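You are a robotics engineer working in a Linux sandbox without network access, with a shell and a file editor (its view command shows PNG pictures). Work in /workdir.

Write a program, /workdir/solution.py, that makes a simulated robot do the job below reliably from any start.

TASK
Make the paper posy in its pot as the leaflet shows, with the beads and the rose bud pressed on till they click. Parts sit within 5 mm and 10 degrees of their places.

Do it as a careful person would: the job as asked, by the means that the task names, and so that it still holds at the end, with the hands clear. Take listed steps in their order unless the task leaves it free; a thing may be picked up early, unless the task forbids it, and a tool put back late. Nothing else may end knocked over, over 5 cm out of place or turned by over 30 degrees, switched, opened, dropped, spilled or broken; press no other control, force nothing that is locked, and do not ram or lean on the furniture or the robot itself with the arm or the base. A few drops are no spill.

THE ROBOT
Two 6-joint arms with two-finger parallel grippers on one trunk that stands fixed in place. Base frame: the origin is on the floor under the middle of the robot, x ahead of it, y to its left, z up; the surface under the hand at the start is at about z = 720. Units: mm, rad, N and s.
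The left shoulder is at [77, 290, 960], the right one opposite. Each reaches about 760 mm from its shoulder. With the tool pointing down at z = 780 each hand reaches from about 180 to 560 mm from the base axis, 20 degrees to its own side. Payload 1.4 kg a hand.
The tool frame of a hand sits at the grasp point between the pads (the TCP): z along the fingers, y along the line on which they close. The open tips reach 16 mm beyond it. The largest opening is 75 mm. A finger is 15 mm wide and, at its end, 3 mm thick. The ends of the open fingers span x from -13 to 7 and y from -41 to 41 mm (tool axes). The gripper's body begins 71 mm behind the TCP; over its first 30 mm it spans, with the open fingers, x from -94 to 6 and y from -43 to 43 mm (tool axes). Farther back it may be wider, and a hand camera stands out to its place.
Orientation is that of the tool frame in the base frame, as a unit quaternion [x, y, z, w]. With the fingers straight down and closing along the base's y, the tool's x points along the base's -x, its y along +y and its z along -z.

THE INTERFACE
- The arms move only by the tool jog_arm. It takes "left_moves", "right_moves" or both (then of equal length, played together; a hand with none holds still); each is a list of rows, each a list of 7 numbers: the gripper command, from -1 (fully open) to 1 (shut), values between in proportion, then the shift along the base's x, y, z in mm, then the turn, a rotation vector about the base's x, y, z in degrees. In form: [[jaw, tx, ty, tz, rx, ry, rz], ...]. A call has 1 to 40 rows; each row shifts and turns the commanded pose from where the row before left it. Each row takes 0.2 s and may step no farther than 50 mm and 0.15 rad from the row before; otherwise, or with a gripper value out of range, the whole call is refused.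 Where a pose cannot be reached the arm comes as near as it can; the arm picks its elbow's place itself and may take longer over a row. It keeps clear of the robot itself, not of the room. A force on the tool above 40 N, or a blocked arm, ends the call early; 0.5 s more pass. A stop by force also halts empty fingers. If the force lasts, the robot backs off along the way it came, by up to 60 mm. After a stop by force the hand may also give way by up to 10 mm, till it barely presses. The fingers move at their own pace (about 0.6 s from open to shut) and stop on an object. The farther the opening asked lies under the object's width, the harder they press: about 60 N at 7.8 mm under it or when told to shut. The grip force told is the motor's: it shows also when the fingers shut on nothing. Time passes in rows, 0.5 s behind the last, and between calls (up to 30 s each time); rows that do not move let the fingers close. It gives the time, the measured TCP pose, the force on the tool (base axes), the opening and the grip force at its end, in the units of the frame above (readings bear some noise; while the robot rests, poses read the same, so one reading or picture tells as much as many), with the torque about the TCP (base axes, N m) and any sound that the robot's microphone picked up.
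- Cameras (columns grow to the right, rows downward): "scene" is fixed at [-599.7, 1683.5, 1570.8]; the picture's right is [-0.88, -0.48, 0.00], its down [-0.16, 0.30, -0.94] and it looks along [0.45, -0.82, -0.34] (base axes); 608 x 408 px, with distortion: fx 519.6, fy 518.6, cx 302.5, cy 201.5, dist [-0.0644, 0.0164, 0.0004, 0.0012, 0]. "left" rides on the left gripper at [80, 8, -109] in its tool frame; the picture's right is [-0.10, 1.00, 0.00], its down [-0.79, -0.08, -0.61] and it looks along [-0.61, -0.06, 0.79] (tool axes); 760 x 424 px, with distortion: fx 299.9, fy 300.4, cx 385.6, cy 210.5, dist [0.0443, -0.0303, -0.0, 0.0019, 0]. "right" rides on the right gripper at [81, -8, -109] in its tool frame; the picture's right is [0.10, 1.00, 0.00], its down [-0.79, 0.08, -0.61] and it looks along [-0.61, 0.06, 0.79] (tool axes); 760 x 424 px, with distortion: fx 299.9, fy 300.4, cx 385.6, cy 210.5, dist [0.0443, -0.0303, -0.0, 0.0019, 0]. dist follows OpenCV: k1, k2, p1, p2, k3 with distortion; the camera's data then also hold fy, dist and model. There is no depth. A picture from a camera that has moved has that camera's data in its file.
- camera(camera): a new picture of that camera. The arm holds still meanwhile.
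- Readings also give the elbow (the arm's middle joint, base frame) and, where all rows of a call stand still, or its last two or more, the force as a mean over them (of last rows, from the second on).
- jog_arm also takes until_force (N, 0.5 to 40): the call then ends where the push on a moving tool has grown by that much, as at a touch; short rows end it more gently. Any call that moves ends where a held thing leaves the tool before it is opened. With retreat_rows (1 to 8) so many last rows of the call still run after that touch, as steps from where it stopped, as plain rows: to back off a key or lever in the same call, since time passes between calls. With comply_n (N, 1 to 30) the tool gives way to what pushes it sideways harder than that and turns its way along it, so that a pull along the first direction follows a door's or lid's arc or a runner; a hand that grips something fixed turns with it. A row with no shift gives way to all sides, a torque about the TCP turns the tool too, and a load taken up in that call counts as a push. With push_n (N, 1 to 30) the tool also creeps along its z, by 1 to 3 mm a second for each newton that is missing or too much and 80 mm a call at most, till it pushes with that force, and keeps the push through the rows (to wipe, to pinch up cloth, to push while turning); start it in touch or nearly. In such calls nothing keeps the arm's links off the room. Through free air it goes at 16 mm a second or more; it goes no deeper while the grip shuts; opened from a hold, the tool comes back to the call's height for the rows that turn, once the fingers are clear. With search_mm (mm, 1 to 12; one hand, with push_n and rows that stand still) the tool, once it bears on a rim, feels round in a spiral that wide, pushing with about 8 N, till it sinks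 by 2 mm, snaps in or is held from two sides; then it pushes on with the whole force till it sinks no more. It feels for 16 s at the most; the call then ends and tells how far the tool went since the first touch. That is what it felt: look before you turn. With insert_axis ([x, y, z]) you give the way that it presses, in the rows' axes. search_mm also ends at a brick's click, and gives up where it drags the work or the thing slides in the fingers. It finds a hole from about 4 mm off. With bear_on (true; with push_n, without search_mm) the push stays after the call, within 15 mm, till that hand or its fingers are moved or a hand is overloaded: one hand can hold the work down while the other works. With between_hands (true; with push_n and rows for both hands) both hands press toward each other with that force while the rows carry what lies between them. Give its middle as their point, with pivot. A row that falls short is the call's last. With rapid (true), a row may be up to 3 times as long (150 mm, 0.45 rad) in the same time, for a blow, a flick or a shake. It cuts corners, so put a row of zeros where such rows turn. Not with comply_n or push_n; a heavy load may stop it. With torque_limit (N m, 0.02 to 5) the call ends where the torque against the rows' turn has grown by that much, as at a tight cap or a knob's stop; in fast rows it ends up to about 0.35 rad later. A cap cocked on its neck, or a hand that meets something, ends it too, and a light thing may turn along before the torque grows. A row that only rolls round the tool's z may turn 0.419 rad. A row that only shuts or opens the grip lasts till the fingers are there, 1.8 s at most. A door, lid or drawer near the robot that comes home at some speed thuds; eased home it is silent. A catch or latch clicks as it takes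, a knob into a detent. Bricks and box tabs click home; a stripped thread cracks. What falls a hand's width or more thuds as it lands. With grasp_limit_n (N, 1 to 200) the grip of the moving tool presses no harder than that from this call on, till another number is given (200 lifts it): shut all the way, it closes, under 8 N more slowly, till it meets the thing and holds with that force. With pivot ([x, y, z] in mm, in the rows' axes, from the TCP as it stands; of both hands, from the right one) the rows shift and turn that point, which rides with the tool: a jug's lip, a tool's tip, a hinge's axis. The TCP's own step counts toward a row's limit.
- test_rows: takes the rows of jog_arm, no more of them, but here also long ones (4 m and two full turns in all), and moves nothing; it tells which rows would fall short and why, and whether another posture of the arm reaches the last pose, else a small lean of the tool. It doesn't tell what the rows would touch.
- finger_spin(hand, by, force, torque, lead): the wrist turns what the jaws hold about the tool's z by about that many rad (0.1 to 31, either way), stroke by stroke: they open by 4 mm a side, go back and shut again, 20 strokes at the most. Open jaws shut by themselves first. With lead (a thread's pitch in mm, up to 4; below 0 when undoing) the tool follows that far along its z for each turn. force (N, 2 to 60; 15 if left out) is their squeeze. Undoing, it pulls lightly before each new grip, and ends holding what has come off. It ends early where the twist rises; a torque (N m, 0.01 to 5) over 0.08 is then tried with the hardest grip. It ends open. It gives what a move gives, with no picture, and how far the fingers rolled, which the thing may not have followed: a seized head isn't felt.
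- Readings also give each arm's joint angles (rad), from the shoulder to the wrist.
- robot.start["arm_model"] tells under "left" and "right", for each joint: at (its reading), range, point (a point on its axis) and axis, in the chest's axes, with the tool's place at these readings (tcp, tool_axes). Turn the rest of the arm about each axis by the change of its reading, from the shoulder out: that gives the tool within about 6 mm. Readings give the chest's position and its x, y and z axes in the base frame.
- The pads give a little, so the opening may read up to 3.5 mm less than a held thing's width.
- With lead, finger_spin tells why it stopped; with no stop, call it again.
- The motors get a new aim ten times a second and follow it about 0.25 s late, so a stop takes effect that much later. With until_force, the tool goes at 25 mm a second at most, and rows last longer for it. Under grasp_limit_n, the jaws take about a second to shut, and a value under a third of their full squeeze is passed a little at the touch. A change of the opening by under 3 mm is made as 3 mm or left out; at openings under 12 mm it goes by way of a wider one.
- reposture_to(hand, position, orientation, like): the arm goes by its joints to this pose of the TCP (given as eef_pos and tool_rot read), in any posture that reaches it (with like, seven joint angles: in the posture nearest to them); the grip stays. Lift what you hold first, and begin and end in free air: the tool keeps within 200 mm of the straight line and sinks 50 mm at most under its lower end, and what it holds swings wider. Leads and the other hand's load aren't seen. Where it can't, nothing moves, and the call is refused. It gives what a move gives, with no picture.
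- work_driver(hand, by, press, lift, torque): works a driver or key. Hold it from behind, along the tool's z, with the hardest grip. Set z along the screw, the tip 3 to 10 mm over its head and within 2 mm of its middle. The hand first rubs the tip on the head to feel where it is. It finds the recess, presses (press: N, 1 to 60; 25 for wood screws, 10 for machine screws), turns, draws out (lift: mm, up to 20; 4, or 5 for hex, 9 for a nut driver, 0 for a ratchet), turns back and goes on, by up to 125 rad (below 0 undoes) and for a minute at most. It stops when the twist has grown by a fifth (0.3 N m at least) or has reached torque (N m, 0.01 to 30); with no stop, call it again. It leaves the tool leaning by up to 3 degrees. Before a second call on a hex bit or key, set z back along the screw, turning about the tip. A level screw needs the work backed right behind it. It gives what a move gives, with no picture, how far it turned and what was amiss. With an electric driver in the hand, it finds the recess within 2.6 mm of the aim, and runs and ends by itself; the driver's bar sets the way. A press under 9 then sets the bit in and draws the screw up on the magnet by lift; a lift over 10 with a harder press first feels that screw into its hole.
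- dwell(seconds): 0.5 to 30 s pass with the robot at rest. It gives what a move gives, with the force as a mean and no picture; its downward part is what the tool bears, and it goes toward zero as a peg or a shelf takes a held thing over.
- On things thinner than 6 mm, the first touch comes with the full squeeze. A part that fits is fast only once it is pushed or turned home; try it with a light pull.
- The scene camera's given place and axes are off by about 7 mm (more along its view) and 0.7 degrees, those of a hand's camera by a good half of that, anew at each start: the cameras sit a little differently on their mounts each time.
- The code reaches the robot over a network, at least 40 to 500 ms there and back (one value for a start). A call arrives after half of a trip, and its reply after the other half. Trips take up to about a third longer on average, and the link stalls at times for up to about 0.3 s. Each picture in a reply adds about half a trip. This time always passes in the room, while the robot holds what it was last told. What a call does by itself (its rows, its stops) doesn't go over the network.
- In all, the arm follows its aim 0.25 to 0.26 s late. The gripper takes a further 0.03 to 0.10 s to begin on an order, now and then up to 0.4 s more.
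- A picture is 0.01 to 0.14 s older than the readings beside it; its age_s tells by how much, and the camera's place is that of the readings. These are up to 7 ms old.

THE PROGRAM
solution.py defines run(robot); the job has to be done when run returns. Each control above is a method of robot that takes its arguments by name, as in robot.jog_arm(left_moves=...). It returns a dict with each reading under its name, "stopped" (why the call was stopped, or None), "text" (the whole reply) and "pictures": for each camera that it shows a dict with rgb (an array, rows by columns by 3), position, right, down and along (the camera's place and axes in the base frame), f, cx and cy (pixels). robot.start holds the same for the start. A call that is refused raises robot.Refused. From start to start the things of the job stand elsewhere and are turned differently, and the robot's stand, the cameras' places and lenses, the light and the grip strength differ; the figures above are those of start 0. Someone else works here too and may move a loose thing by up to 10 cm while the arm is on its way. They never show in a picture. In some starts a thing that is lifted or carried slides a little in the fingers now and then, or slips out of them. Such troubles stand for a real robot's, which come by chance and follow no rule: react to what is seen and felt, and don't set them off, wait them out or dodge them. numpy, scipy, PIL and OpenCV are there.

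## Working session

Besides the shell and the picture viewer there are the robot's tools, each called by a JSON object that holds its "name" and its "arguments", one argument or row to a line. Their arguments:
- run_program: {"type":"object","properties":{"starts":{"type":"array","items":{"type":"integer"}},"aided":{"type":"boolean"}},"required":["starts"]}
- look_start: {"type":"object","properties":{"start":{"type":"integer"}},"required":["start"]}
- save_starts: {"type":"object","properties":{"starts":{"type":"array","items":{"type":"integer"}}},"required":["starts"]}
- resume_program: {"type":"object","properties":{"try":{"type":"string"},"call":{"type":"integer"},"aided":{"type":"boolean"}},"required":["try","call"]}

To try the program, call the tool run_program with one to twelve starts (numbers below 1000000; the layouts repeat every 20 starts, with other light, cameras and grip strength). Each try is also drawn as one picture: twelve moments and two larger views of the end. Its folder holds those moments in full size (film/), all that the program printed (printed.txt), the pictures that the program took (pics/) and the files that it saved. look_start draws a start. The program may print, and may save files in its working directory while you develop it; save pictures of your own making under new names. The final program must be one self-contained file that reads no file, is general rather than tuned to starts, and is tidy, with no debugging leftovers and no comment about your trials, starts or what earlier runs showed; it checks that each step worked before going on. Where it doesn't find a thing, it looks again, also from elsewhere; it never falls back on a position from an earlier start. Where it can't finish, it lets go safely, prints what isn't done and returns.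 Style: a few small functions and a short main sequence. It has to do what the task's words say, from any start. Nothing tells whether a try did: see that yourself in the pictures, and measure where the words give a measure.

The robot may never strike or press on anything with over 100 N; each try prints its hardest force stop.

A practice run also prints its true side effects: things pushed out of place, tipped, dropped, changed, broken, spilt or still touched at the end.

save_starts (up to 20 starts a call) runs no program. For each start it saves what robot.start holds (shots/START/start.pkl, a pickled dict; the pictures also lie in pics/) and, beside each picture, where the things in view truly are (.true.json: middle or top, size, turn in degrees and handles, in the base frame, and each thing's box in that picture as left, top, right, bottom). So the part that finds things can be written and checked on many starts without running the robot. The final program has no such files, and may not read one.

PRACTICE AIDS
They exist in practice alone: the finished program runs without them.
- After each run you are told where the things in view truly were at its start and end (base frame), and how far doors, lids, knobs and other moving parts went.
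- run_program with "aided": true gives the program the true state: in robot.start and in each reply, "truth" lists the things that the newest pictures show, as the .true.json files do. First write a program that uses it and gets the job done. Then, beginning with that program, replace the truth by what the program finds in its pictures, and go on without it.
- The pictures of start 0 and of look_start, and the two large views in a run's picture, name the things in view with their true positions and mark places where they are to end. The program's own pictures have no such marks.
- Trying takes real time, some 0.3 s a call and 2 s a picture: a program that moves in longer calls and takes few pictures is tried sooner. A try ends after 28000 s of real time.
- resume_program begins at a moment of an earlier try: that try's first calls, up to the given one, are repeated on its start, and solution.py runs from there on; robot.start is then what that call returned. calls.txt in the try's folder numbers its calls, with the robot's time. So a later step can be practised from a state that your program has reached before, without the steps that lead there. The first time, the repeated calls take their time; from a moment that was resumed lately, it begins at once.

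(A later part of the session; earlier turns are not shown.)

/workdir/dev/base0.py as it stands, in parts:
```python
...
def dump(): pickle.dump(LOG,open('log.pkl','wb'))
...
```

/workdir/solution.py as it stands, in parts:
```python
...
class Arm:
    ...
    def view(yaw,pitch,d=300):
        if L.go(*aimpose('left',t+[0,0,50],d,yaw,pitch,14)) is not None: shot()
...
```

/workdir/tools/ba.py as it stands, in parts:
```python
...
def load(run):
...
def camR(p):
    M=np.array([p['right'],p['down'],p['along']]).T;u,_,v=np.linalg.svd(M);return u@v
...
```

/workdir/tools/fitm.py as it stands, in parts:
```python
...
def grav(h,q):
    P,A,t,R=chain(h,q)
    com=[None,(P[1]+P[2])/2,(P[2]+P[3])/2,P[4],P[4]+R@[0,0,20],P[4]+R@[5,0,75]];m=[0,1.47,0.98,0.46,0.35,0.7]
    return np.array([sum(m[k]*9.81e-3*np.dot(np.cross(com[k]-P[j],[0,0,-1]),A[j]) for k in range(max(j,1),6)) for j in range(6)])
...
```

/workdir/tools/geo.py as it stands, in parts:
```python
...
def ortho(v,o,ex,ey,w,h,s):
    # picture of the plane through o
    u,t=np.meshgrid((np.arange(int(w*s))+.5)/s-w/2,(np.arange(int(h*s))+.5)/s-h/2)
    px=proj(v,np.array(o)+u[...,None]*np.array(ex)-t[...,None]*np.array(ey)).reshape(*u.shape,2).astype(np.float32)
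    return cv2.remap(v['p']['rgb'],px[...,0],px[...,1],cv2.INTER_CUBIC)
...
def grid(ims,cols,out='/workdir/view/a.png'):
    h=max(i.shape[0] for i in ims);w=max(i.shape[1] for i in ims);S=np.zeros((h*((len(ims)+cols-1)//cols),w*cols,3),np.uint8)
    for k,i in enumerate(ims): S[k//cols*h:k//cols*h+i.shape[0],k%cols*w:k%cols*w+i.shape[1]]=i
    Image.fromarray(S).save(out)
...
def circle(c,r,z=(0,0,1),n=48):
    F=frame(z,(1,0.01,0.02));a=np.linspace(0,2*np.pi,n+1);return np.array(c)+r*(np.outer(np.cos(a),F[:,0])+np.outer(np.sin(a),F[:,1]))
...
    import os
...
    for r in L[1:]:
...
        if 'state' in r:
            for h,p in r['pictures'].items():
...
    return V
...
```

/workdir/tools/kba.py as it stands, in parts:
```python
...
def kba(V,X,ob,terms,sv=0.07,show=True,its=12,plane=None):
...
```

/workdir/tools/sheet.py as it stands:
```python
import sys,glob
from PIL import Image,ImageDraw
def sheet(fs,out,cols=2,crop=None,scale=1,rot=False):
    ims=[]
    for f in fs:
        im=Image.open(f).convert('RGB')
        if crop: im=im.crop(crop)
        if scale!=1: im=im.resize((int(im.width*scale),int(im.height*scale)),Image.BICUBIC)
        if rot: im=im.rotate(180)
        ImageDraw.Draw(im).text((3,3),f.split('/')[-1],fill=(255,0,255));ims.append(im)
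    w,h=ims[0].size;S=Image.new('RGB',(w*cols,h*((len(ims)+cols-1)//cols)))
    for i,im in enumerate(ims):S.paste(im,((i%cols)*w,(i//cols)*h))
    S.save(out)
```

{"name": "run_program", "arguments": {
  "starts": [0]
}}

```text
start 0: the program ran to its end; ended at 124 s after 79 calls; force stops 0; side effects: none; picture: runs/009_start0/film.png
truly, at the start (base frame, mm): posy pot middle [518.0, -77.0, 763.0], turned 86.0 degrees; paper leaf middle [489.0, -257.0, 782.0], turned 0.0 degrees; paper leaf middle [489.0, -323.0, 782.0], turned 0.0 degrees; paper leaf middle [489.0, -389.0, 782.0], turned 0.0 degrees; short stem middle [490.0, 152.0, 770.0], turned -90.0 degrees; star flower middle [358.0, -331.0, 728.0], turned 110.0 degrees; short stem middle [490.0, 102.0, 770.0], turned -90.0 degrees; star flower middle [328.0, -483.0, 728.0], turned 117.0 degrees; short stem middle [490.0, 52.0, 770.0], turned -90.0 degrees; star flower middle [477.0, -464.0, 728.0], turned 164.0 degrees; long stem middle [490.0, 2.0, 791.0], turned -90.0 degrees; rose calyx middle [613.0, 180.0, 725.0], turned 120.0 degrees; large petal cup middle [365.0, -86.0, 733.0], turned -58.0 degrees; middle petal cup middle [346.0, 134.0, 733.0], turned -97.0 degrees; small petal cup middle [524.0, -186.0, 732.0], turned 71.0 degrees; yellow bead middle [382.0, -198.0, 727.0], turned 45.0 degrees
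truly, at the end (base frame, mm): posy pot middle [518.0, -77.0, 763.0], turned 86.0 degrees; paper leaf middle [489.0, -257.0, 782.0], turned 0.0 degrees; paper leaf middle [489.0, -323.0, 782.0], turned 0.0 degrees; paper leaf middle [489.0, -389.0, 782.0], turned 0.0 degrees; short stem middle [490.0, 152.0, 770.0], turned -90.0 degrees; star flower middle [358.0, -331.0, 728.0], turned 110.0 degrees; short stem middle [490.0, 102.0, 770.0], turned -90.0 degrees; star flower middle [328.0, -483.0, 728.0], turned 117.0 degrees; short stem middle [490.0, 52.0, 770.0], turned -90.0 degrees; star flower middle [477.0, -464.0, 728.0], turned 164.0 degrees; long stem middle [490.0, 2.0, 791.0], turned -90.0 degrees; rose calyx middle [613.0, 180.0, 725.0], turned 120.0 degrees; large petal cup middle [365.0, -86.0, 733.0], turned -58.0 degrees; middle petal cup middle [346.0, 134.0, 733.0], turned -97.0 degrees; small petal cup middle [524.0, -186.0, 732.0], turned 71.0 degrees; yellow bead middle [382.0, -198.0, 727.0], turned 45.0 degrees
[ 598.11181293 -252.12297308  886.32135714]
[ 600.25466126 -252.69238973  869.08360978]
[ 589.13446909 -142.52326712  938.04529534]
SKIP right [ 589. -143.  938.] -9
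```

```bash
cd /workdir; python3 - <<'E'
import sys,glob;sys.path.insert(0,'/workdir/tools')
from sheet import sheet
fs=sorted(glob.glob('/workdir/runs/009_start0/pics/*left.png'))[1:]
print(len(fs))
sheet(fs[1:],'/workdir/view/a.png',6,(235,0,535,340),1,True)
E
```

```text
18
```

View /workdir/view/a.png

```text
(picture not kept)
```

```bash
cd /workdir; cat >> tools/geo.py <<'E'
def getcal(s):
    import os
    f=f'/workdir/data/cal{s}.pkl'
    if not os.path.exists(f):
        V,X,ob,e=pickle.load(open(f'/workdir/data/ba{s}.pkl','rb'));x,_,_=kba(V,X,ob[e<2],['off','g','se'],show=False)
        M={h:(np.mean([v['R'].T@(v['p']['position']-v['tcp']) for v in V if v['h']==h],0),Rot.from_matrix([v['R'].T@camR(v['p']) for v in V if v['h']==h]).mean().as_matrix()) for h in('left','right')}
        pickle.dump((x,M),open(f,'wb'))
    return pickle.load(open(f,'rb'))
def true_pose(cal,h,tcp,R,cmd):
    x,M=cal;y=x[24*(h=='left'):][:24];q=ik(h,tcp,R);e=ik(h,*cmd)-q;D=np.pi/180
    p,Rt=fk(h,q+D*(y[6:12]+y[12:18]*grav(h,q)+y[18:24]*np.tanh(e/.002)))
    if h=='left':
        G=Rot.from_rotvec(D*x[-3:]).as_matrix();b0=np.array([60,300,960.]);p=G@(p-b0)+b0+x[-6:-3];Rt=G@Rt
    return p,Rt,p+Rt@(M[h][0]+y[:3]),Rt@Rot.from_rotvec(D*y[3:6]).as_matrix()@M[h][1]
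def loadcal(run,s):
    cal=getcal(s);L=pickle.load(open(f'/workdir/runs/{run}/log.pkl','rb'));V=[];cmd={}
    for r in L[1:]:
        if 'cmd' in r: cmd[r['cmd'][0]]=r['cmd'][1:]
        if 'state' in r:
            for h,p in r['pictures'].items():
                s=r['state'];T={g:true_pose(cal,g,np.array(s[g+'_eef_pos']),Rot.from_quat(s[g+'_tool_rot']).as_matrix(),cmd[g]) for g in cmd}
                V.append(dict(h=h,p=p,pt=T[h][0],Rt=T[h][1],Ck=T[h][2],Rk=T[h][3],T=T,s=s))
    return V
def intool(v,h):
    p,R=v['T'][h][:2];return dict(v,Ck=R.T@(v['Ck']-p),Rk=R.T@v['Rk'])
def ruled(im,w,h,s,o=(0,0),step=10,gain=1):
    im=np.ascontiguousarray((255*(im/255.)**(1/gain)).astype(np.uint8));ov=im.copy()
    for u in np.arange(np.ceil((o[0]-w/2)/step)*step,o[0]+w/2,step):
        x=int((u-o[0]+w/2)*s);cv2.line(ov,(x,0),(x,im.shape[0]),(0,255,255),1)
    for t in np.arange(np.ceil((o[1]-h/2)/step)*step,o[1]+h/2,step):
        y=int((h/2-(t-o[1]))*s);cv2.line(ov,(0,y),(im.shape[1],y),(0,255,255),1)
    im=cv2.addWeighted(im,.75,ov,.25,0)
    for u in np.arange(np.ceil((o[0]-w/2)/step/2)*step*2,o[0]+w/2,step*2): cv2.putText(im,f'{u:g}',(int((u-o[0]+w/2)*s)-6,10),0,.35,(255,0,255))
    for t in np.arange(np.ceil((o[1]-h/2)/step/2)*step*2,o[1]+h/2,step*2): cv2.putText(im,f'{t:g}',(0,int((h/2-(t-o[1]))*s)+4),0,.35,(255,0,255))
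    return im
E
python3 - <<'E'
import sys;sys.path.insert(0,'/workdir/tools')
from geo import *
V=loadcal('009_start0',0)
W=[intool(v,'right') for v in V]
for i,v in enumerate(W): print(i,v['h'],v['Ck'].round(),v['s']['right_width'],end=' | ')
ims=[ruled(ortho(W[i],[0,0,-90],[1,0,0],[0,0,1],260,240,2.4),260,240,2.4,(0,-90),gain=1.4) for i in (11,)]
ims+=[ruled(ortho(W[i],[0,0,-90],[0,1,0],[0,0,1],260,240,2.4),260,240,2.4,(0,-90),gain=1.4) for i in (1,14)]
grid(ims,3)
E
```

```text
['off', 'g', 'se'] med px 0.256 view joint rms [0.068, 0.032, 0.015, 0.024, 0.048, 0.04]
  left base [ 5.76  1.93 -2.13 -0.14  0.31  0.02] [10.87  0.68  1.24  0.09  0.12  0.92]
0 left [ -40.  277. -154.] 75.0 | 1 left [ 280.   -9. -159.] 75.0 | 2 left [ 238.  150. -156.] 75.0 | 3 left [ 111.  259. -155.] 75.0 | 4 left [ -37.  278. -153.] 75.0 | 5 left [-190.  208. -158.] 75.0 | 6 left [-275.   62. -157.] 75.0 | 7 left [-260. -108. -158.] 75.0 | 8 left [-259. -110. -157.] 0.0 | 9 left [-274.   52. -155.] 0.0 | 10 left [-193.  202. -154.] 0.0 | 11 left [ -40.  275. -157.] 0.0 | 12 left [ 104.  258. -161.] 0.0 | 13 left [ 233.  152. -161.] 0.0 | 14 left [ 279.   -9. -159.] 0.0 | 15 right [  79.   -7. -116.] 0.0 | 16 right [  79.   -7. -116.] 8.1 | 17 right [  79.   -7. -116.] 18.9 | 18 right [  79.   -7. -116.] 36.9 | 19 right [  79.   -7. -116.] 56.1 | 20 right [  79.   -7. -116.] 75.0 | 21 left [-140.  281.  -69.] 75.0 | 22 left [-314.   23.  -64.] 75.0 | 23 left [170. 261. -65.] 75.0 | 24 right [  79.   -7. -116.] 0.0 | 25 right [  79.   -7. -116.] 0.0 | 26 right [  79.   -7. -116.] 0.0 | 
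```

View /workdir/view/a.png

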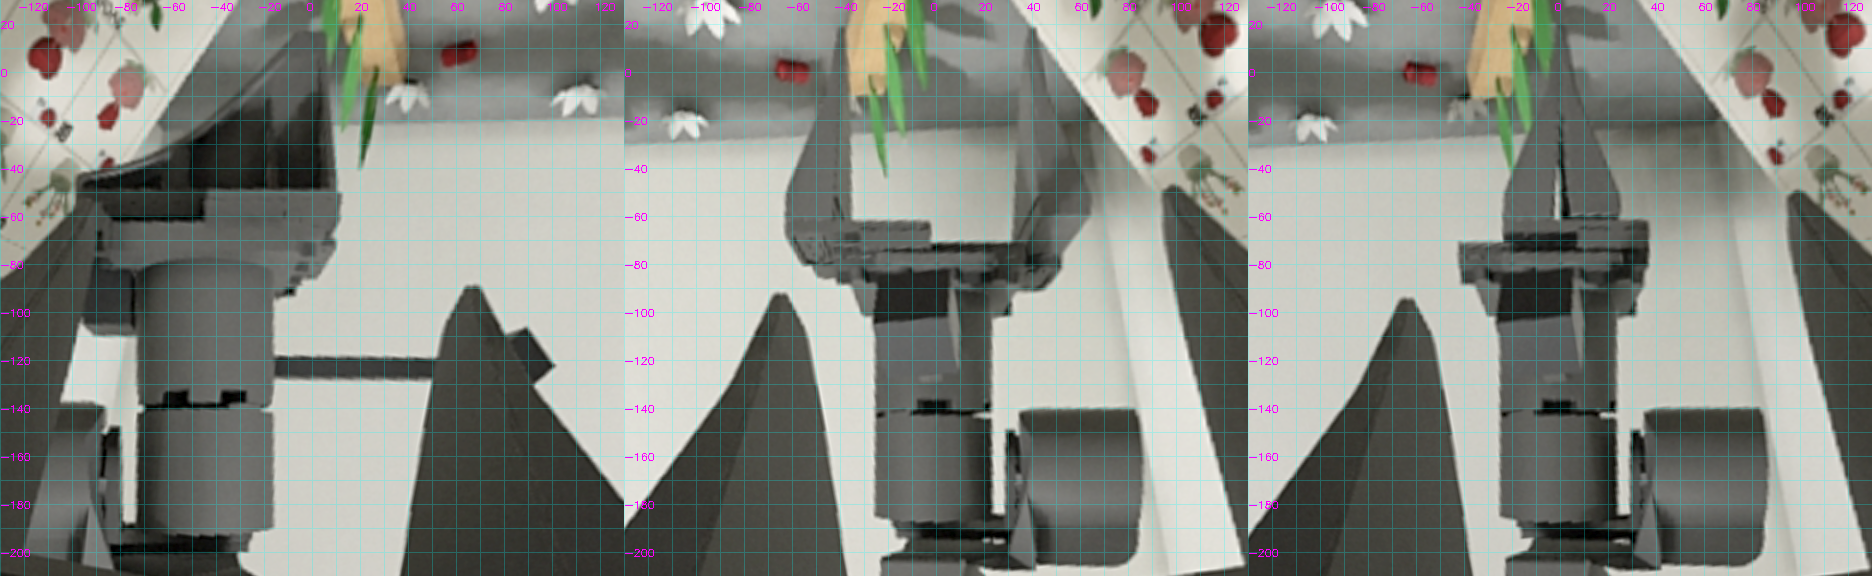

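```bash
cd /workdir; python3 - <<'E'
import sys;sys.path.insert(0,'/workdir/tools')
from geo import *
V=loadcal('009_start0',0)
W=[intool(v,'right') for v in V]
ims=[ruled(ortho(W[i],[-35,y,-20],[1,0,0],[0,0,1],120,100,5),120,100,5,(-35,-20),gain=1.6) for i,y in ((21,39),(23,-37.5),(20,37.5))]
ims+=[ruled(ortho(W[i],[x,0,-20],[0,1,0],[0,0,1],120,100,5),120,100,5,(0,-20),gain=1.6) for i,x in ((22,-5),(20,4),(16,4))]
grid(ims,3)
E
```

```text
(no output)
```

View /workdir/view/a.png

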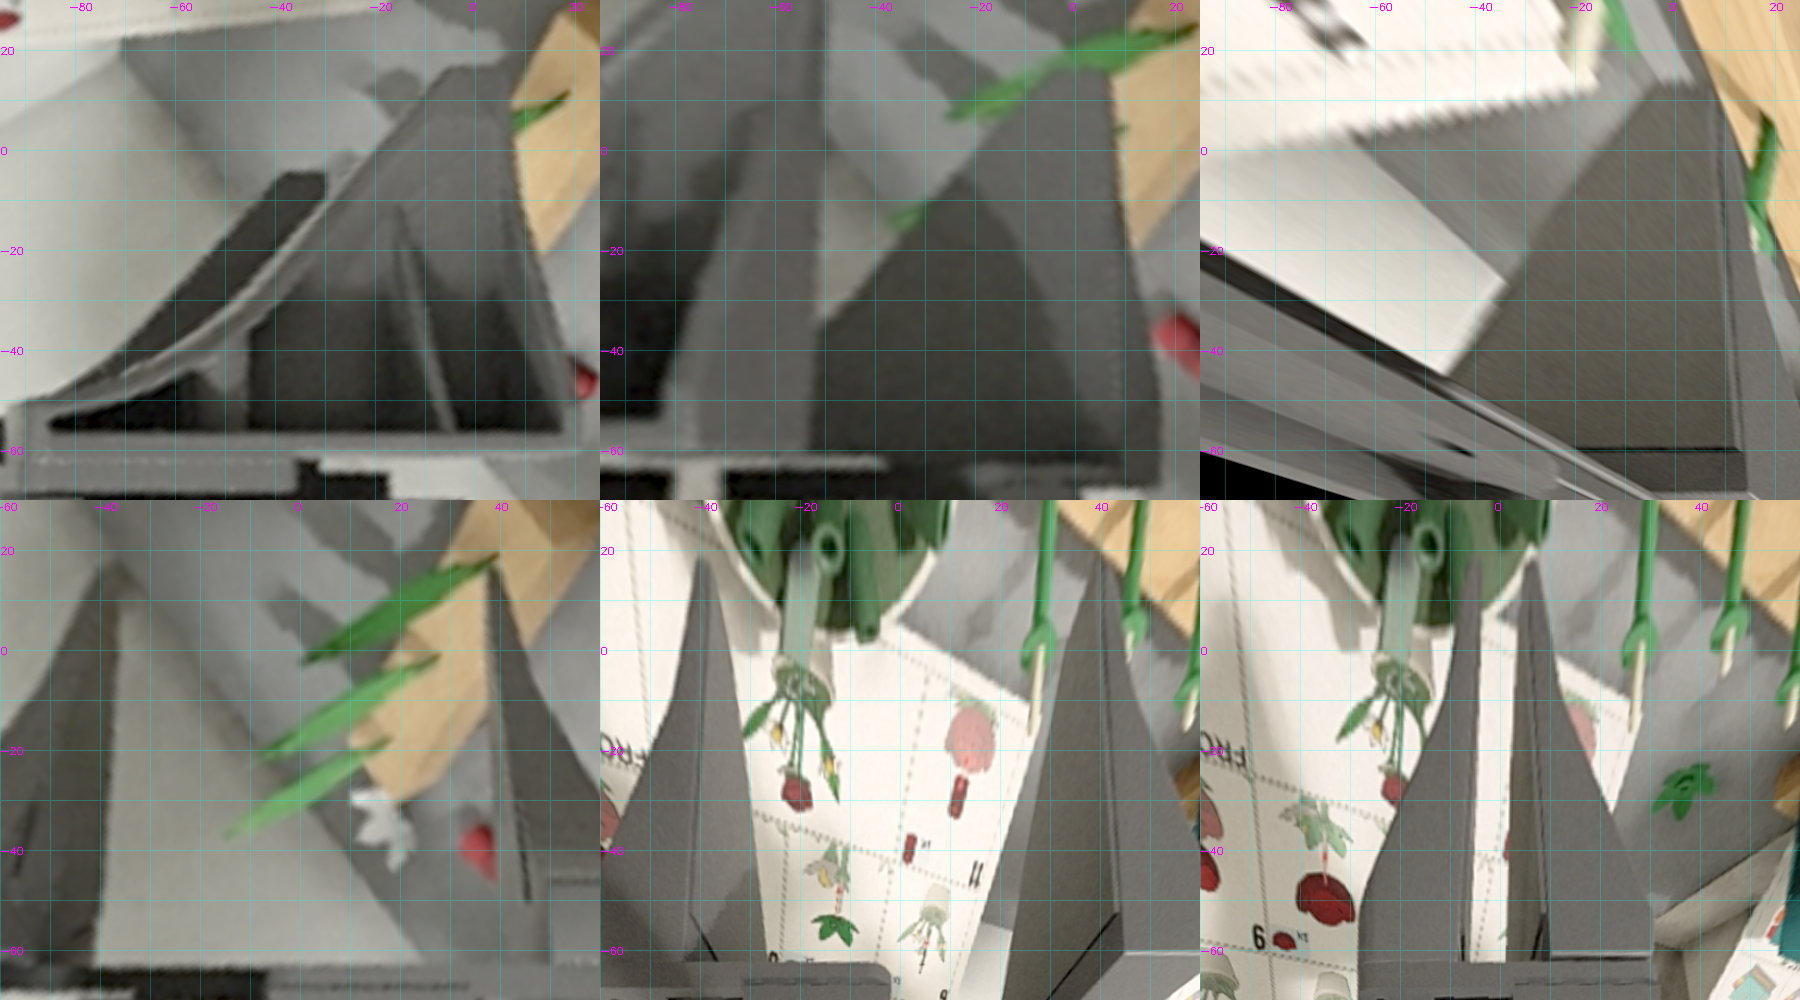

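```bash
cd /workdir
mkdir -p dev/src; cat > dev/src/a_geometry.py <<'E'
"""Makes the paper posy of the leaflet: three leaves, three stems with a flower and a bead each, and the rose."""
import itertools

import cv2
import numpy as np
from scipy.spatial import cKDTree
from scipy.spatial.transform import Rotation

DEG = np.pi / 180
X, Y, Z = np.eye(3)


# ---------------------------------------------------------------- poses (4 x 4 matrices, mm)

def unit(v):
    return v / np.maximum(np.linalg.norm(v, axis=-1, keepdims=True), 1e-12)


def pose(place=(0, 0, 0), axes=None):
    t = np.eye(4)
    t[:3, 3] = place
    if axes is not None:
        t[:3, :3] = axes
    return t


def shift(x=0.0, y=0.0, z=0.0):
    return pose((x, y, z))


def turn(vector):
    """A turn about the origin by a rotation vector (rad)."""
    return pose(axes=cv2.Rodrigues(np.asarray(vector, float))[0])


def about(axis, degrees):
    return turn(axis * degrees * DEG)


def inverse(t):
    return pose(-t[:3, :3].T @ t[:3, 3], t[:3, :3].T)


def carry(t, points):
    return np.asarray(points) @ t[:3, :3].T + t[:3, 3]


def nudge(t, twist):
    """The pose shifted by twist[:3] and turned about its own origin by twist[3:], both in the outer axes."""
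    return pose(t[:3, 3] + twist[:3], turn(twist[3:])[:3, :3] @ t[:3, :3])


def twist_between(a, b):
    return np.r_[b[:3, 3] - a[:3, 3], Rotation.from_matrix(b[:3, :3] @ a[:3, :3].T).as_rotvec()]


def angle_between(u, v):
    return np.arccos(np.clip(unit(u) @ unit(v), -1, 1)) / DEG


def ramp(value, low, high):
    return np.clip((value - low) / (high - low), 0, 1)
E
cat > dev/src/c_vision.py <<'E'


# ---------------------------------------------------------------- pictures

class View:
    """A picture with its lens, the pose of its camera and a soft map for each colour."""

    def __init__(self, picture, camera, jaws=None):
        self.lens = np.array([[picture["f"], 0, picture["cx"]],
                              [0, picture.get("fy", picture["f"]), picture["cy"]], [0, 0, 1]])
        self.distortion = np.array(picture.get("dist", np.zeros(5)), float)
        self.camera = camera
        self.jaws = jaws
        self.raw = picture["rgb"]
        rgb = self.raw.astype(np.float32)
        coarse = rgb[::6, ::6].reshape(-1, 3) + 1
        self.rgb = rgb / np.median(coarse / coarse.mean(1, keepdims=True), axis=0)
        r, g, b = cv2.split(cv2.GaussianBlur(self.rgb, (0, 0), 0.6))
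        total = r + g + b + 30
        self.maps = np.dstack([
            ramp((r - np.maximum(g, b)) / total, 0.14, 0.26),
            ramp((g - np.maximum(r, b)) / total, 0.015, 0.055),
            ramp((g - b) / total, 0.17, 0.25) * ramp((r - g) / total, -0.04, 0.0),
            ramp(np.minimum(np.minimum(r, g), b), 40, 200),
            1 - ramp(np.maximum(np.maximum(r, g), b), 50, 140)]).astype(np.float32)
        self.size = np.array(rgb.shape[1::-1])

    @property
    def eye(self):
        return self.camera[:3, 3]

    def depth(self, points):
        return (points - self.eye) @ self.camera[:3, 2]

    def project(self, points):
        p = (np.asarray(points) - self.eye) @ self.camera[:3, :3]
        x, y = np.moveaxis(np.clip(p[..., :2] / np.maximum(p[..., 2:], 1), -1.7, 1.7), -1, 0)
        k1, k2, p1, p2, k3 = self.distortion
        s = x * x + y * y
        bulge = 1 + np.polyval([k3, k2, k1, 0], np.minimum(s, 2.5))
        bent = np.stack([x * bulge + 2 * p1 * x * y + p2 * (s + 2 * x * x),
                         y * bulge + 2 * p2 * x * y + p1 * (s + 2 * y * y)], -1)
        return bent * self.lens[[0, 1], [0, 1]] + self.lens[:2, 2]

    def slopes(self, pixels):
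        """Where the pixels' rays cross the plane one unit before the camera."""
        pixels = np.asarray(pixels, float).reshape(-1, 1, 2)
        return cv2.undistortPointsIter(pixels, self.lens, self.distortion, None, None, (3, 12, 1e-6))[:, 0]

    def rays(self, pixels):
        slopes = self.slopes(pixels)
        return unit(np.c_[slopes, np.ones(len(slopes))] @ self.camera[:3, :3].T)

    def on_level(self, pixels, height):
        rays = self.rays(pixels)
        return self.eye + rays * ((height - self.eye[2]) / np.minimum(rays[:, 2:], -1e-3))

    def holds(self, pixels, border=2):
        return ((pixels > border) & (pixels < self.size - 1 - border)).all(-1)

    def sample(self, image, pixels):
        grid = pixels.reshape(len(pixels), -1, 2).astype(np.float32)
        planes = [cv2.remap(plane, grid, None, cv2.INTER_LINEAR, borderMode=cv2.BORDER_REPLICATE)
                  for plane in cv2.split(image)]
        return np.stack(planes, -1).reshape(*pixels.shape[:-1], -1)


def cast(triangles, eye, rays):
    """Distance to the first triangle on each ray, and that triangle's number (-1 for none)."""
    a, b, c = np.moveaxis(triangles - eye, 1, 0)
    sides = np.stack([np.cross(b, c), np.cross(c, a), np.cross(a, b)])
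    volume = (sides[0] * a).sum(1)
    sides = (sides / np.where(abs(volume) < 1e-6, 1e-6, volume)[:, None]).astype(np.float32)
    u, v, w = sides @ rays.T.astype(np.float32)
    nearness = (u + v + w) * ((u >= 0) & (v >= 0) & (w >= 0) & (abs(volume) >= 1e-6)[:, None])
    first = nearness.argmax(0)
    nearest = nearness[first, np.arange(len(rays))]
    return 1 / np.maximum(nearest, 1e-9), np.where(nearest > 0, first, -1)


def hidden(view, points, screens):
    """Tells the points that lie behind the view's own fingers or behind the given triangles."""
    blinds = [t for t in (view.jaws, *screens) if t is not None]
    if not blinds or not len(points):
        return np.zeros(len(points), bool)
    reach = np.linalg.norm(points - view.eye, axis=1)
    return cast(np.concatenate(blinds), view.eye, unit(points - view.eye))[0] < reach


class Outline:
    """Points on those edges of a placed shape that a view shows, with the colours on either side."""

    def __init__(self, shape, corners, view, screens=(), spacing=2.5):
        triangles = corners[shape.faces]
        normals = np.cross(triangles[:, 1] - triangles[:, 0], triangles[:, 2] - triangles[:, 0])
        facing = (normals * (triangles[:, 0] - view.eye)).sum(1) > 0
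        edges = shape.edges[shape.sharp | (facing[shape.sides[:, 0]] != facing[shape.sides[:, 1]])]
        ends = view.project(corners)[edges]
        lengths = np.linalg.norm(ends[:, 1] - ends[:, 0], axis=1) * view.holds(ends, -150).all(1)
        run = np.cumsum(lengths)
        marks = np.arange(spacing / 2, run[-1], spacing)
        which = np.searchsorted(run, marks)
        self.edges, self.share = edges[which], 1 - ((run[which] - marks) / lengths[which])[:, None]
        self.normal = unit(ends[which, 1] - ends[which, 0])[:, ::-1] * [1, -1]
        self.colours = np.zeros((len(marks), 2), int)
        self.view = view
        self.keep(view.holds(self.pixels(corners), 3))
        if len(self.edges):
            self.keep(self.visible(shape, corners, screens))

    def visible(self, shape, corners, screens):
        points, pixels, count = self.points(corners), self.pixels(corners), len(self.edges)
        eye = self.view.eye
        reach = np.linalg.norm(points - eye, axis=1)
        beside = self.view.rays(np.r_[pixels - 1.2 * self.normal, pixels + 1.2 * self.normal])
        distance, face = cast(corners[shape.faces], eye, np.r_[beside, unit(points - eye)])
        self.colours = np.where(face >= 0, shape.colours[face], -1)[:2 * count].reshape(2, -1).T
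        covered = hidden(self.view, eye + beside * np.tile(reach, 2)[:, None], screens).reshape(2, -1).any(0)
        return (distance[2 * count:] > reach - 0.8) & ~covered & (self.colours.max(1) >= 0)

    def keep(self, mask):
        self.edges, self.share = self.edges[mask], self.share[mask]
        self.normal, self.colours = self.normal[mask], self.colours[mask]

    def points(self, corners):
        return corners[self.edges[:, 0]] * (1 - self.share) + corners[self.edges[:, 1]] * self.share

    def pixels(self, corners):
        return self.view.project(self.points(corners))

    def profile(self, corners, steps):
        """Across each point: how sharply the picture changes, and how well the change suits the colours."""
        across = self.pixels(corners)[:, None] + steps[:, None] * self.normal[:, None]
        along = (self.normal[:, ::-1] * [1, -1])[:, None]
        rgb = sum(self.view.sample(self.view.rgb, across + k * along) for k in (-1, 0, 1)) / 3
        change = np.linalg.norm(np.roll(rgb, -1, 1) - np.roll(rgb, 1, 1), axis=2)
        change = cv2.GaussianBlur(change, (5, 1), 0.9)
        maps = self.view.sample(self.view.maps, across)
        drop = np.roll(maps, 3, 1) - np.roll(maps, -3, 1)
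        drop = np.dstack([drop, np.zeros(drop.shape[:2])])
        rows = np.arange(len(drop))
        suits = drop[rows, :, self.colours[:, 0]] - drop[rows, :, self.colours[:, 1]]
        suits = np.where((self.colours[:, 0] == self.colours[:, 1])[:, None], 0.45, np.clip(0.15 + 1.5 * suits, 0, 1))
        contrast = change / (rgb.mean(2) + 25)
        return change, suits * ramp(contrast, 0.02, 0.22)

    def search(self, corners, span):
        """Sets, for each point, where the picture's edge lies within span pixels and how sure that is."""
        steps = np.arange(-span - 1.5, span + 1.6, 0.5)
        change, merit = self.profile(corners, steps)
        peak = (change >= np.roll(change, 1, 1)) & (change > np.roll(change, -1, 1)) & (abs(steps) <= span)
        best = (merit * peak * np.exp(-0.7 * (steps / span) ** 2)).argmax(1)
        rows = np.arange(len(best))
        before, top, after = (change[rows, (best + k) % len(steps)] for k in (-1, 0, 1))
        offset = steps[best] + 0.25 * np.clip((after - before) / np.maximum(2 * top - before - after, 1e-6), -1, 1)
        self.goal = (self.pixels(corners) * self.normal).sum(1) + offset
        self.weight = (merit * peak)[rows, best]

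    def misfit(self, corners):
        return (self.pixels(corners) * self.normal).sum(1) - self.goal


class Fit:
    """Moves a shape's corners, place(x), onto the edges in the views; x starts at 0 and is about sigma at most."""

    def __init__(self, shape, place, sigma, views, spans=(5, 3, 2, 1.5), screens=(), start=None):
        sigma = np.asarray(sigma, float)
        self.x = np.zeros(len(sigma)) if start is None else np.array(start, float)
        self.support, self.count, self.spread = 0.0, 0, np.diag(sigma ** 2)
        for span in spans:
            corners = place(self.x)
            self.outlines = [o for o in (Outline(shape, corners, v, screens) for v in views) if len(o.edges)]
            if not self.outlines:
                return
            for outline in self.outlines:
                outline.search(corners, span)
            self.settle(place, sigma, span)

    def settle(self, place, sigma, span):
        def misfit(x):
            corners = place(x)
            return np.concatenate([o.misfit(corners) for o in self.outlines])

        merit = np.concatenate([o.weight for o in self.outlines])
        error = misfit(self.x)
        slope = np.array([(misfit(self.x + d) - error) / d.sum() for d in np.diag(sigma * 1e-3)]).T
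        step = np.zeros(len(sigma))
        for scale in np.geomspace(span, max(span / 4, 0.45), 6):
            weight = merit / (1 + ((error + slope @ step) / scale) ** 2) ** 2 / max(scale, 0.7) ** 2
            self.spread = np.linalg.inv(slope.T * weight @ slope + np.diag(sigma ** -2))
            step = -self.spread @ (slope.T * weight @ error + self.x / sigma ** 2)
        self.x = self.x + step
        self.count = len(merit)
        self.support = float((merit * (abs(error + slope @ step) < 0.9)).mean())
E
cat > dev/src/b_shapes.py <<'E'


# ---------------------------------------------------------------- shapes

RED, GREEN, YELLOW, PALE, DARK = range(5)


class Shape:
    """A mesh of coloured pieces; each piece is a grid of points whose rows are closed loops."""

    def __init__(self, *pieces):
        self.corners = np.concatenate([grid.reshape(-1, 3) for grid, _ in pieces])
        faces, colours, first = [], [], 0
        for grid, colour in pieces:
            here = first + np.arange(grid.size // 3).reshape(grid.shape[:2])
            onward = np.roll(here, -1, 1)
            for triple in ((here[:-1], onward[:-1], onward[1:]), (here[:-1], onward[1:], here[1:])):
                faces.append(np.stack(triple, -1).reshape(-1, 3))
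                colours.append(np.repeat(np.broadcast_to(colour, len(grid) - 1), grid.shape[1]))
            first += here.size
        self.faces, self.colours = np.concatenate(faces), np.concatenate(colours)
        meeting = {}
        for number, face in enumerate(self.faces.tolist()):
            for edge in itertools.combinations(sorted(face), 2):
                meeting.setdefault(edge, []).append(number)
        self.edges = np.array(list(meeting))
        self.sides = np.array([(numbers[0], numbers[-1]) for numbers in meeting.values()])
        a, b, c = np.moveaxis(self.corners[self.faces], 1, 0)
        normals = unit(np.cross(b - a, c - a))
        one, other = self.sides.T
        self.sharp = ((one == other) | (self.colours[one] != self.colours[other])
                      | ((normals[one] * normals[other]).sum(1) < 0.65))

    def triangles(self, t):
        return carry(t, self.corners)[self.faces]


def lathe(profile, steps=20):
    """The grid of a profile of (radius, height) pairs, turned about z."""
    radius, height = np.array(profile, float).T
    angle = np.arange(steps) * 2 * np.pi / steps
    radius = np.maximum(radius, 0.01) * 2 / (1 + np.cos(np.pi / steps))
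    return np.dstack([np.outer(radius, np.cos(angle)), np.outer(radius, np.sin(angle)), np.outer(height, np.ones(steps))])


def boxes(sections):
    """The grid through rectangles given as (x from, x to, y from, y to, z)."""
    return np.array([[(a, c, z), (b, c, z), (b, d, z), (a, d, z)] for a, b, c, d, z in sections], float)


def petals(count, foot, bend, tip, notch, bluntness):
    """A bowl along the curve foot, bend, tip (radius, height), with its edge cut into petals down to notch."""
    across = np.tile([0, 0.25, 0.5, 0.75, 1, 0.75, 0.5, 0.25], count)
    s = np.linspace(0, 1, 5)[:, None, None] * (1 - (1 - notch) * across ** bluntness)[:, None]
    radius, height = np.moveaxis((1 - s) ** 2 * foot + 2 * s * (1 - s) * bend + s ** 2 * tip, -1, 0)
    angle = np.arange(len(across)) * 2 * np.pi / len(across)
    return np.dstack([radius * np.cos(angle), radius * np.sin(angle), height])
E
cat > tools/sf.py <<'E'
import sys,glob;sys.path.insert(0,'/workdir/tools')
import geo,pickle
for f in ['a_geometry','b_shapes','c_vision']: exec(open(f'/workdir/dev/src/{f}.py').read())
np.set_printoptions(precision=2,suppress=True,linewidth=200)
def finger(w,side):
    S=[(-6,6,0,2.5,16),(-21,7.5,0,6.5,0),(-28,8,0,8.5,-10),(-49,9,0,20,-36),(-90,9,0,25,-52),(-90,9,0,25,-72)]
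    g=boxes(S);g[...,1]=(g[...,1]+w/2)*side;return g
def jaws(w): return Shape((finger(w,1),DARK),(finger(w,-1),DARK),(boxes([(-94,6,-45,45,-62),(-94,6,-45,45,-85)]),DARK))
def mk(v,w=75):
    return View(v['p'],pose(v['Ck'],v['Rk']),jaws(w).triangles(pose(v['pt'],v['Rt'])))
def overlay(view,shape,corners,half,s,gain=1.3,screens=(),c=None):
    c=view.project(corners.mean(0)) if c is None else view.project(c);x0,y0=np.round(c-half).astype(int)
    M=np.array([[s,0,-x0*s+(s-1)/2],[0,s,-y0*s+(s-1)/2]],float)
    im=cv2.warpAffine(view.raw,M,(int(2*half*s),)*2,flags=cv2.INTER_CUBIC);im=(255*(im/255.)**(1/gain)).astype(np.uint8)
    if shape is not None:
        o=Outline(shape,corners,view,screens,spacing=1.5)
        if len(o.edges):
          for p in o.pixels(corners)@M[:,:2].T+M[:,2]: cv2.circle(im,tuple(np.round(p*16).astype(int)),10,(0,255,255) ,-1,cv2.LINE_AA,4)
    return im[::-1,::-1]
def shapefit(build,P,views,spans=(5,3,2,2,1.5,1.5)):
    names=list(P);x0=np.array([P[k][0] for k in names],float);sg=np.array([P[k][1] for k in names],float)
    def pieces(x): return build(type('P',(),dict(zip(names,x0+x))))
    sh=Shape(*pieces(0*x0));place=lambda x:np.concatenate([g.reshape(-1,3) for g,_ in pieces(x)])
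    f=Fit(sh,place,sg,views,spans)
    print(' '.join(f'{k}={a:.2f}({b:.2f})' for k,a,b in zip(names,x0+f.x,np.sqrt(np.diag(f.spread)))),'support',round(f.support,2),f.count)
    return sh,place(f.x),dict(zip(names,x0+f.x))
def seeing(W,c,dmax): return [w for w in W if w.holds(w.project(np.array(c,float)),15) and np.linalg.norm(w.eye-c)<dmax and w.depth(np.array(c,float))>40 and not hidden(w,np.array([c],float),())[0]]
E
cat > /tmp/p.py <<'E'
exec(open('/workdir/tools/sf.py').read())
V=pickle.load(open('/workdir/data/kba0.pkl','rb'))[0]
W=[mk(v) for v in V]
def pot(p):
    T=shift(p.x,p.y,p.z)@about(Z,p.yaw)
    L=[(lathe([(p.rb,0),(p.ru,p.zu),(p.ro,p.zu),(p.ro,p.zr),(p.rf,p.zr),(0,p.zr)],40),[PALE]*4+[GREEN])]
    tube=lathe([(p.to,-30),(p.to,0),(p.ti,0),(p.ti,-20)],16)
    L.append((carry(shift(z=p.zc),tube),GREEN))
    rect=boxes([(-p.a,p.a,-p.b,p.b,-36),(-p.a,p.a,-p.b,p.b,0),(-p.ai,p.ai,-p.bi,p.bi,0),(-p.ai,p.ai,-p.bi,p.bi,-20)])
    for k in range(3):
        L.append((carry(about(Z,120*k)@shift(p.r1,0,p.z1)@about(Y,p.t1),tube),GREEN))
        L.append((carry(about(Z,120*k+60)@shift(p.r2,0,p.z2)@about(Y,p.t2),rect),GREEN))
    return [(carry(T,g),c) for g,c in L]
P=dict(x=(514.8,2),y=(-75,2),z=(714.5,2),yaw=(176.5,2),rb=(36,2),ru=(46,2),zu=(51,2),ro=(50,1),zr=(61,2),rf=(44,1),to=(6,1),ti=(3.5,1),zc=(85,.05),a=(4.5,1),b=(7,1),ai=(2,1),bi=(4.5,1),r1=(28.7,1),z1=(83.3,1),t1=(22,4),r2=(43.2,1),z2=(79,1),t2=(40,4))
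vs=seeing(W,[515,-75,790],300);print(len(vs))
sh,c,_=shapefit(pot,P,vs)
sh,c,_=shapefit(pot,P,W[80:85])
geo.grid([overlay(W[i],sh,c,105,4,c=np.array([515,-75,775.])) for i in (80,82)],2)
E
time python3 /tmp/p.py
```

```text
7
x=515.27(0.03) y=-75.06(0.02) z=714.34(0.11) yaw=176.25(0.05) rb=36.40(0.07) ru=47.06(0.18) zu=50.85(0.15) ro=49.95(0.03) zr=59.98(0.12) rf=44.69(0.02) to=5.78(0.03) ti=4.05(0.06) zc=85.00(0.05) a=3.29(0.04) b=6.44(0.04) ai=1.44(0.06) bi=4.47(0.12) r1=28.70(0.05) z1=83.07(0.12) t1=23.25(0.31) r2=43.22(0.04) z2=78.52(0.12) t2=44.09(0.28) support 0.47 5762
x=515.21(0.04) y=-75.09(0.02) z=714.41(0.12) yaw=176.21(0.05) rb=36.39(0.08) ru=47.10(0.22) zu=50.90(0.15) ro=49.96(0.03) zr=59.99(0.13) rf=44.68(0.03) to=5.77(0.03) ti=4.09(0.06) zc=85.00(0.05) a=3.32(0.04) b=6.43(0.04) ai=1.42(0.06) bi=4.46(0.14) r1=28.69(0.06) z1=83.09(0.13) t1=23.14(0.32) r2=43.20(0.04) z2=78.51(0.13) t2=43.96(0.30) support 0.47 4618
real	0m7.322s
user	0m9.037s
sys	0m1.664s
```

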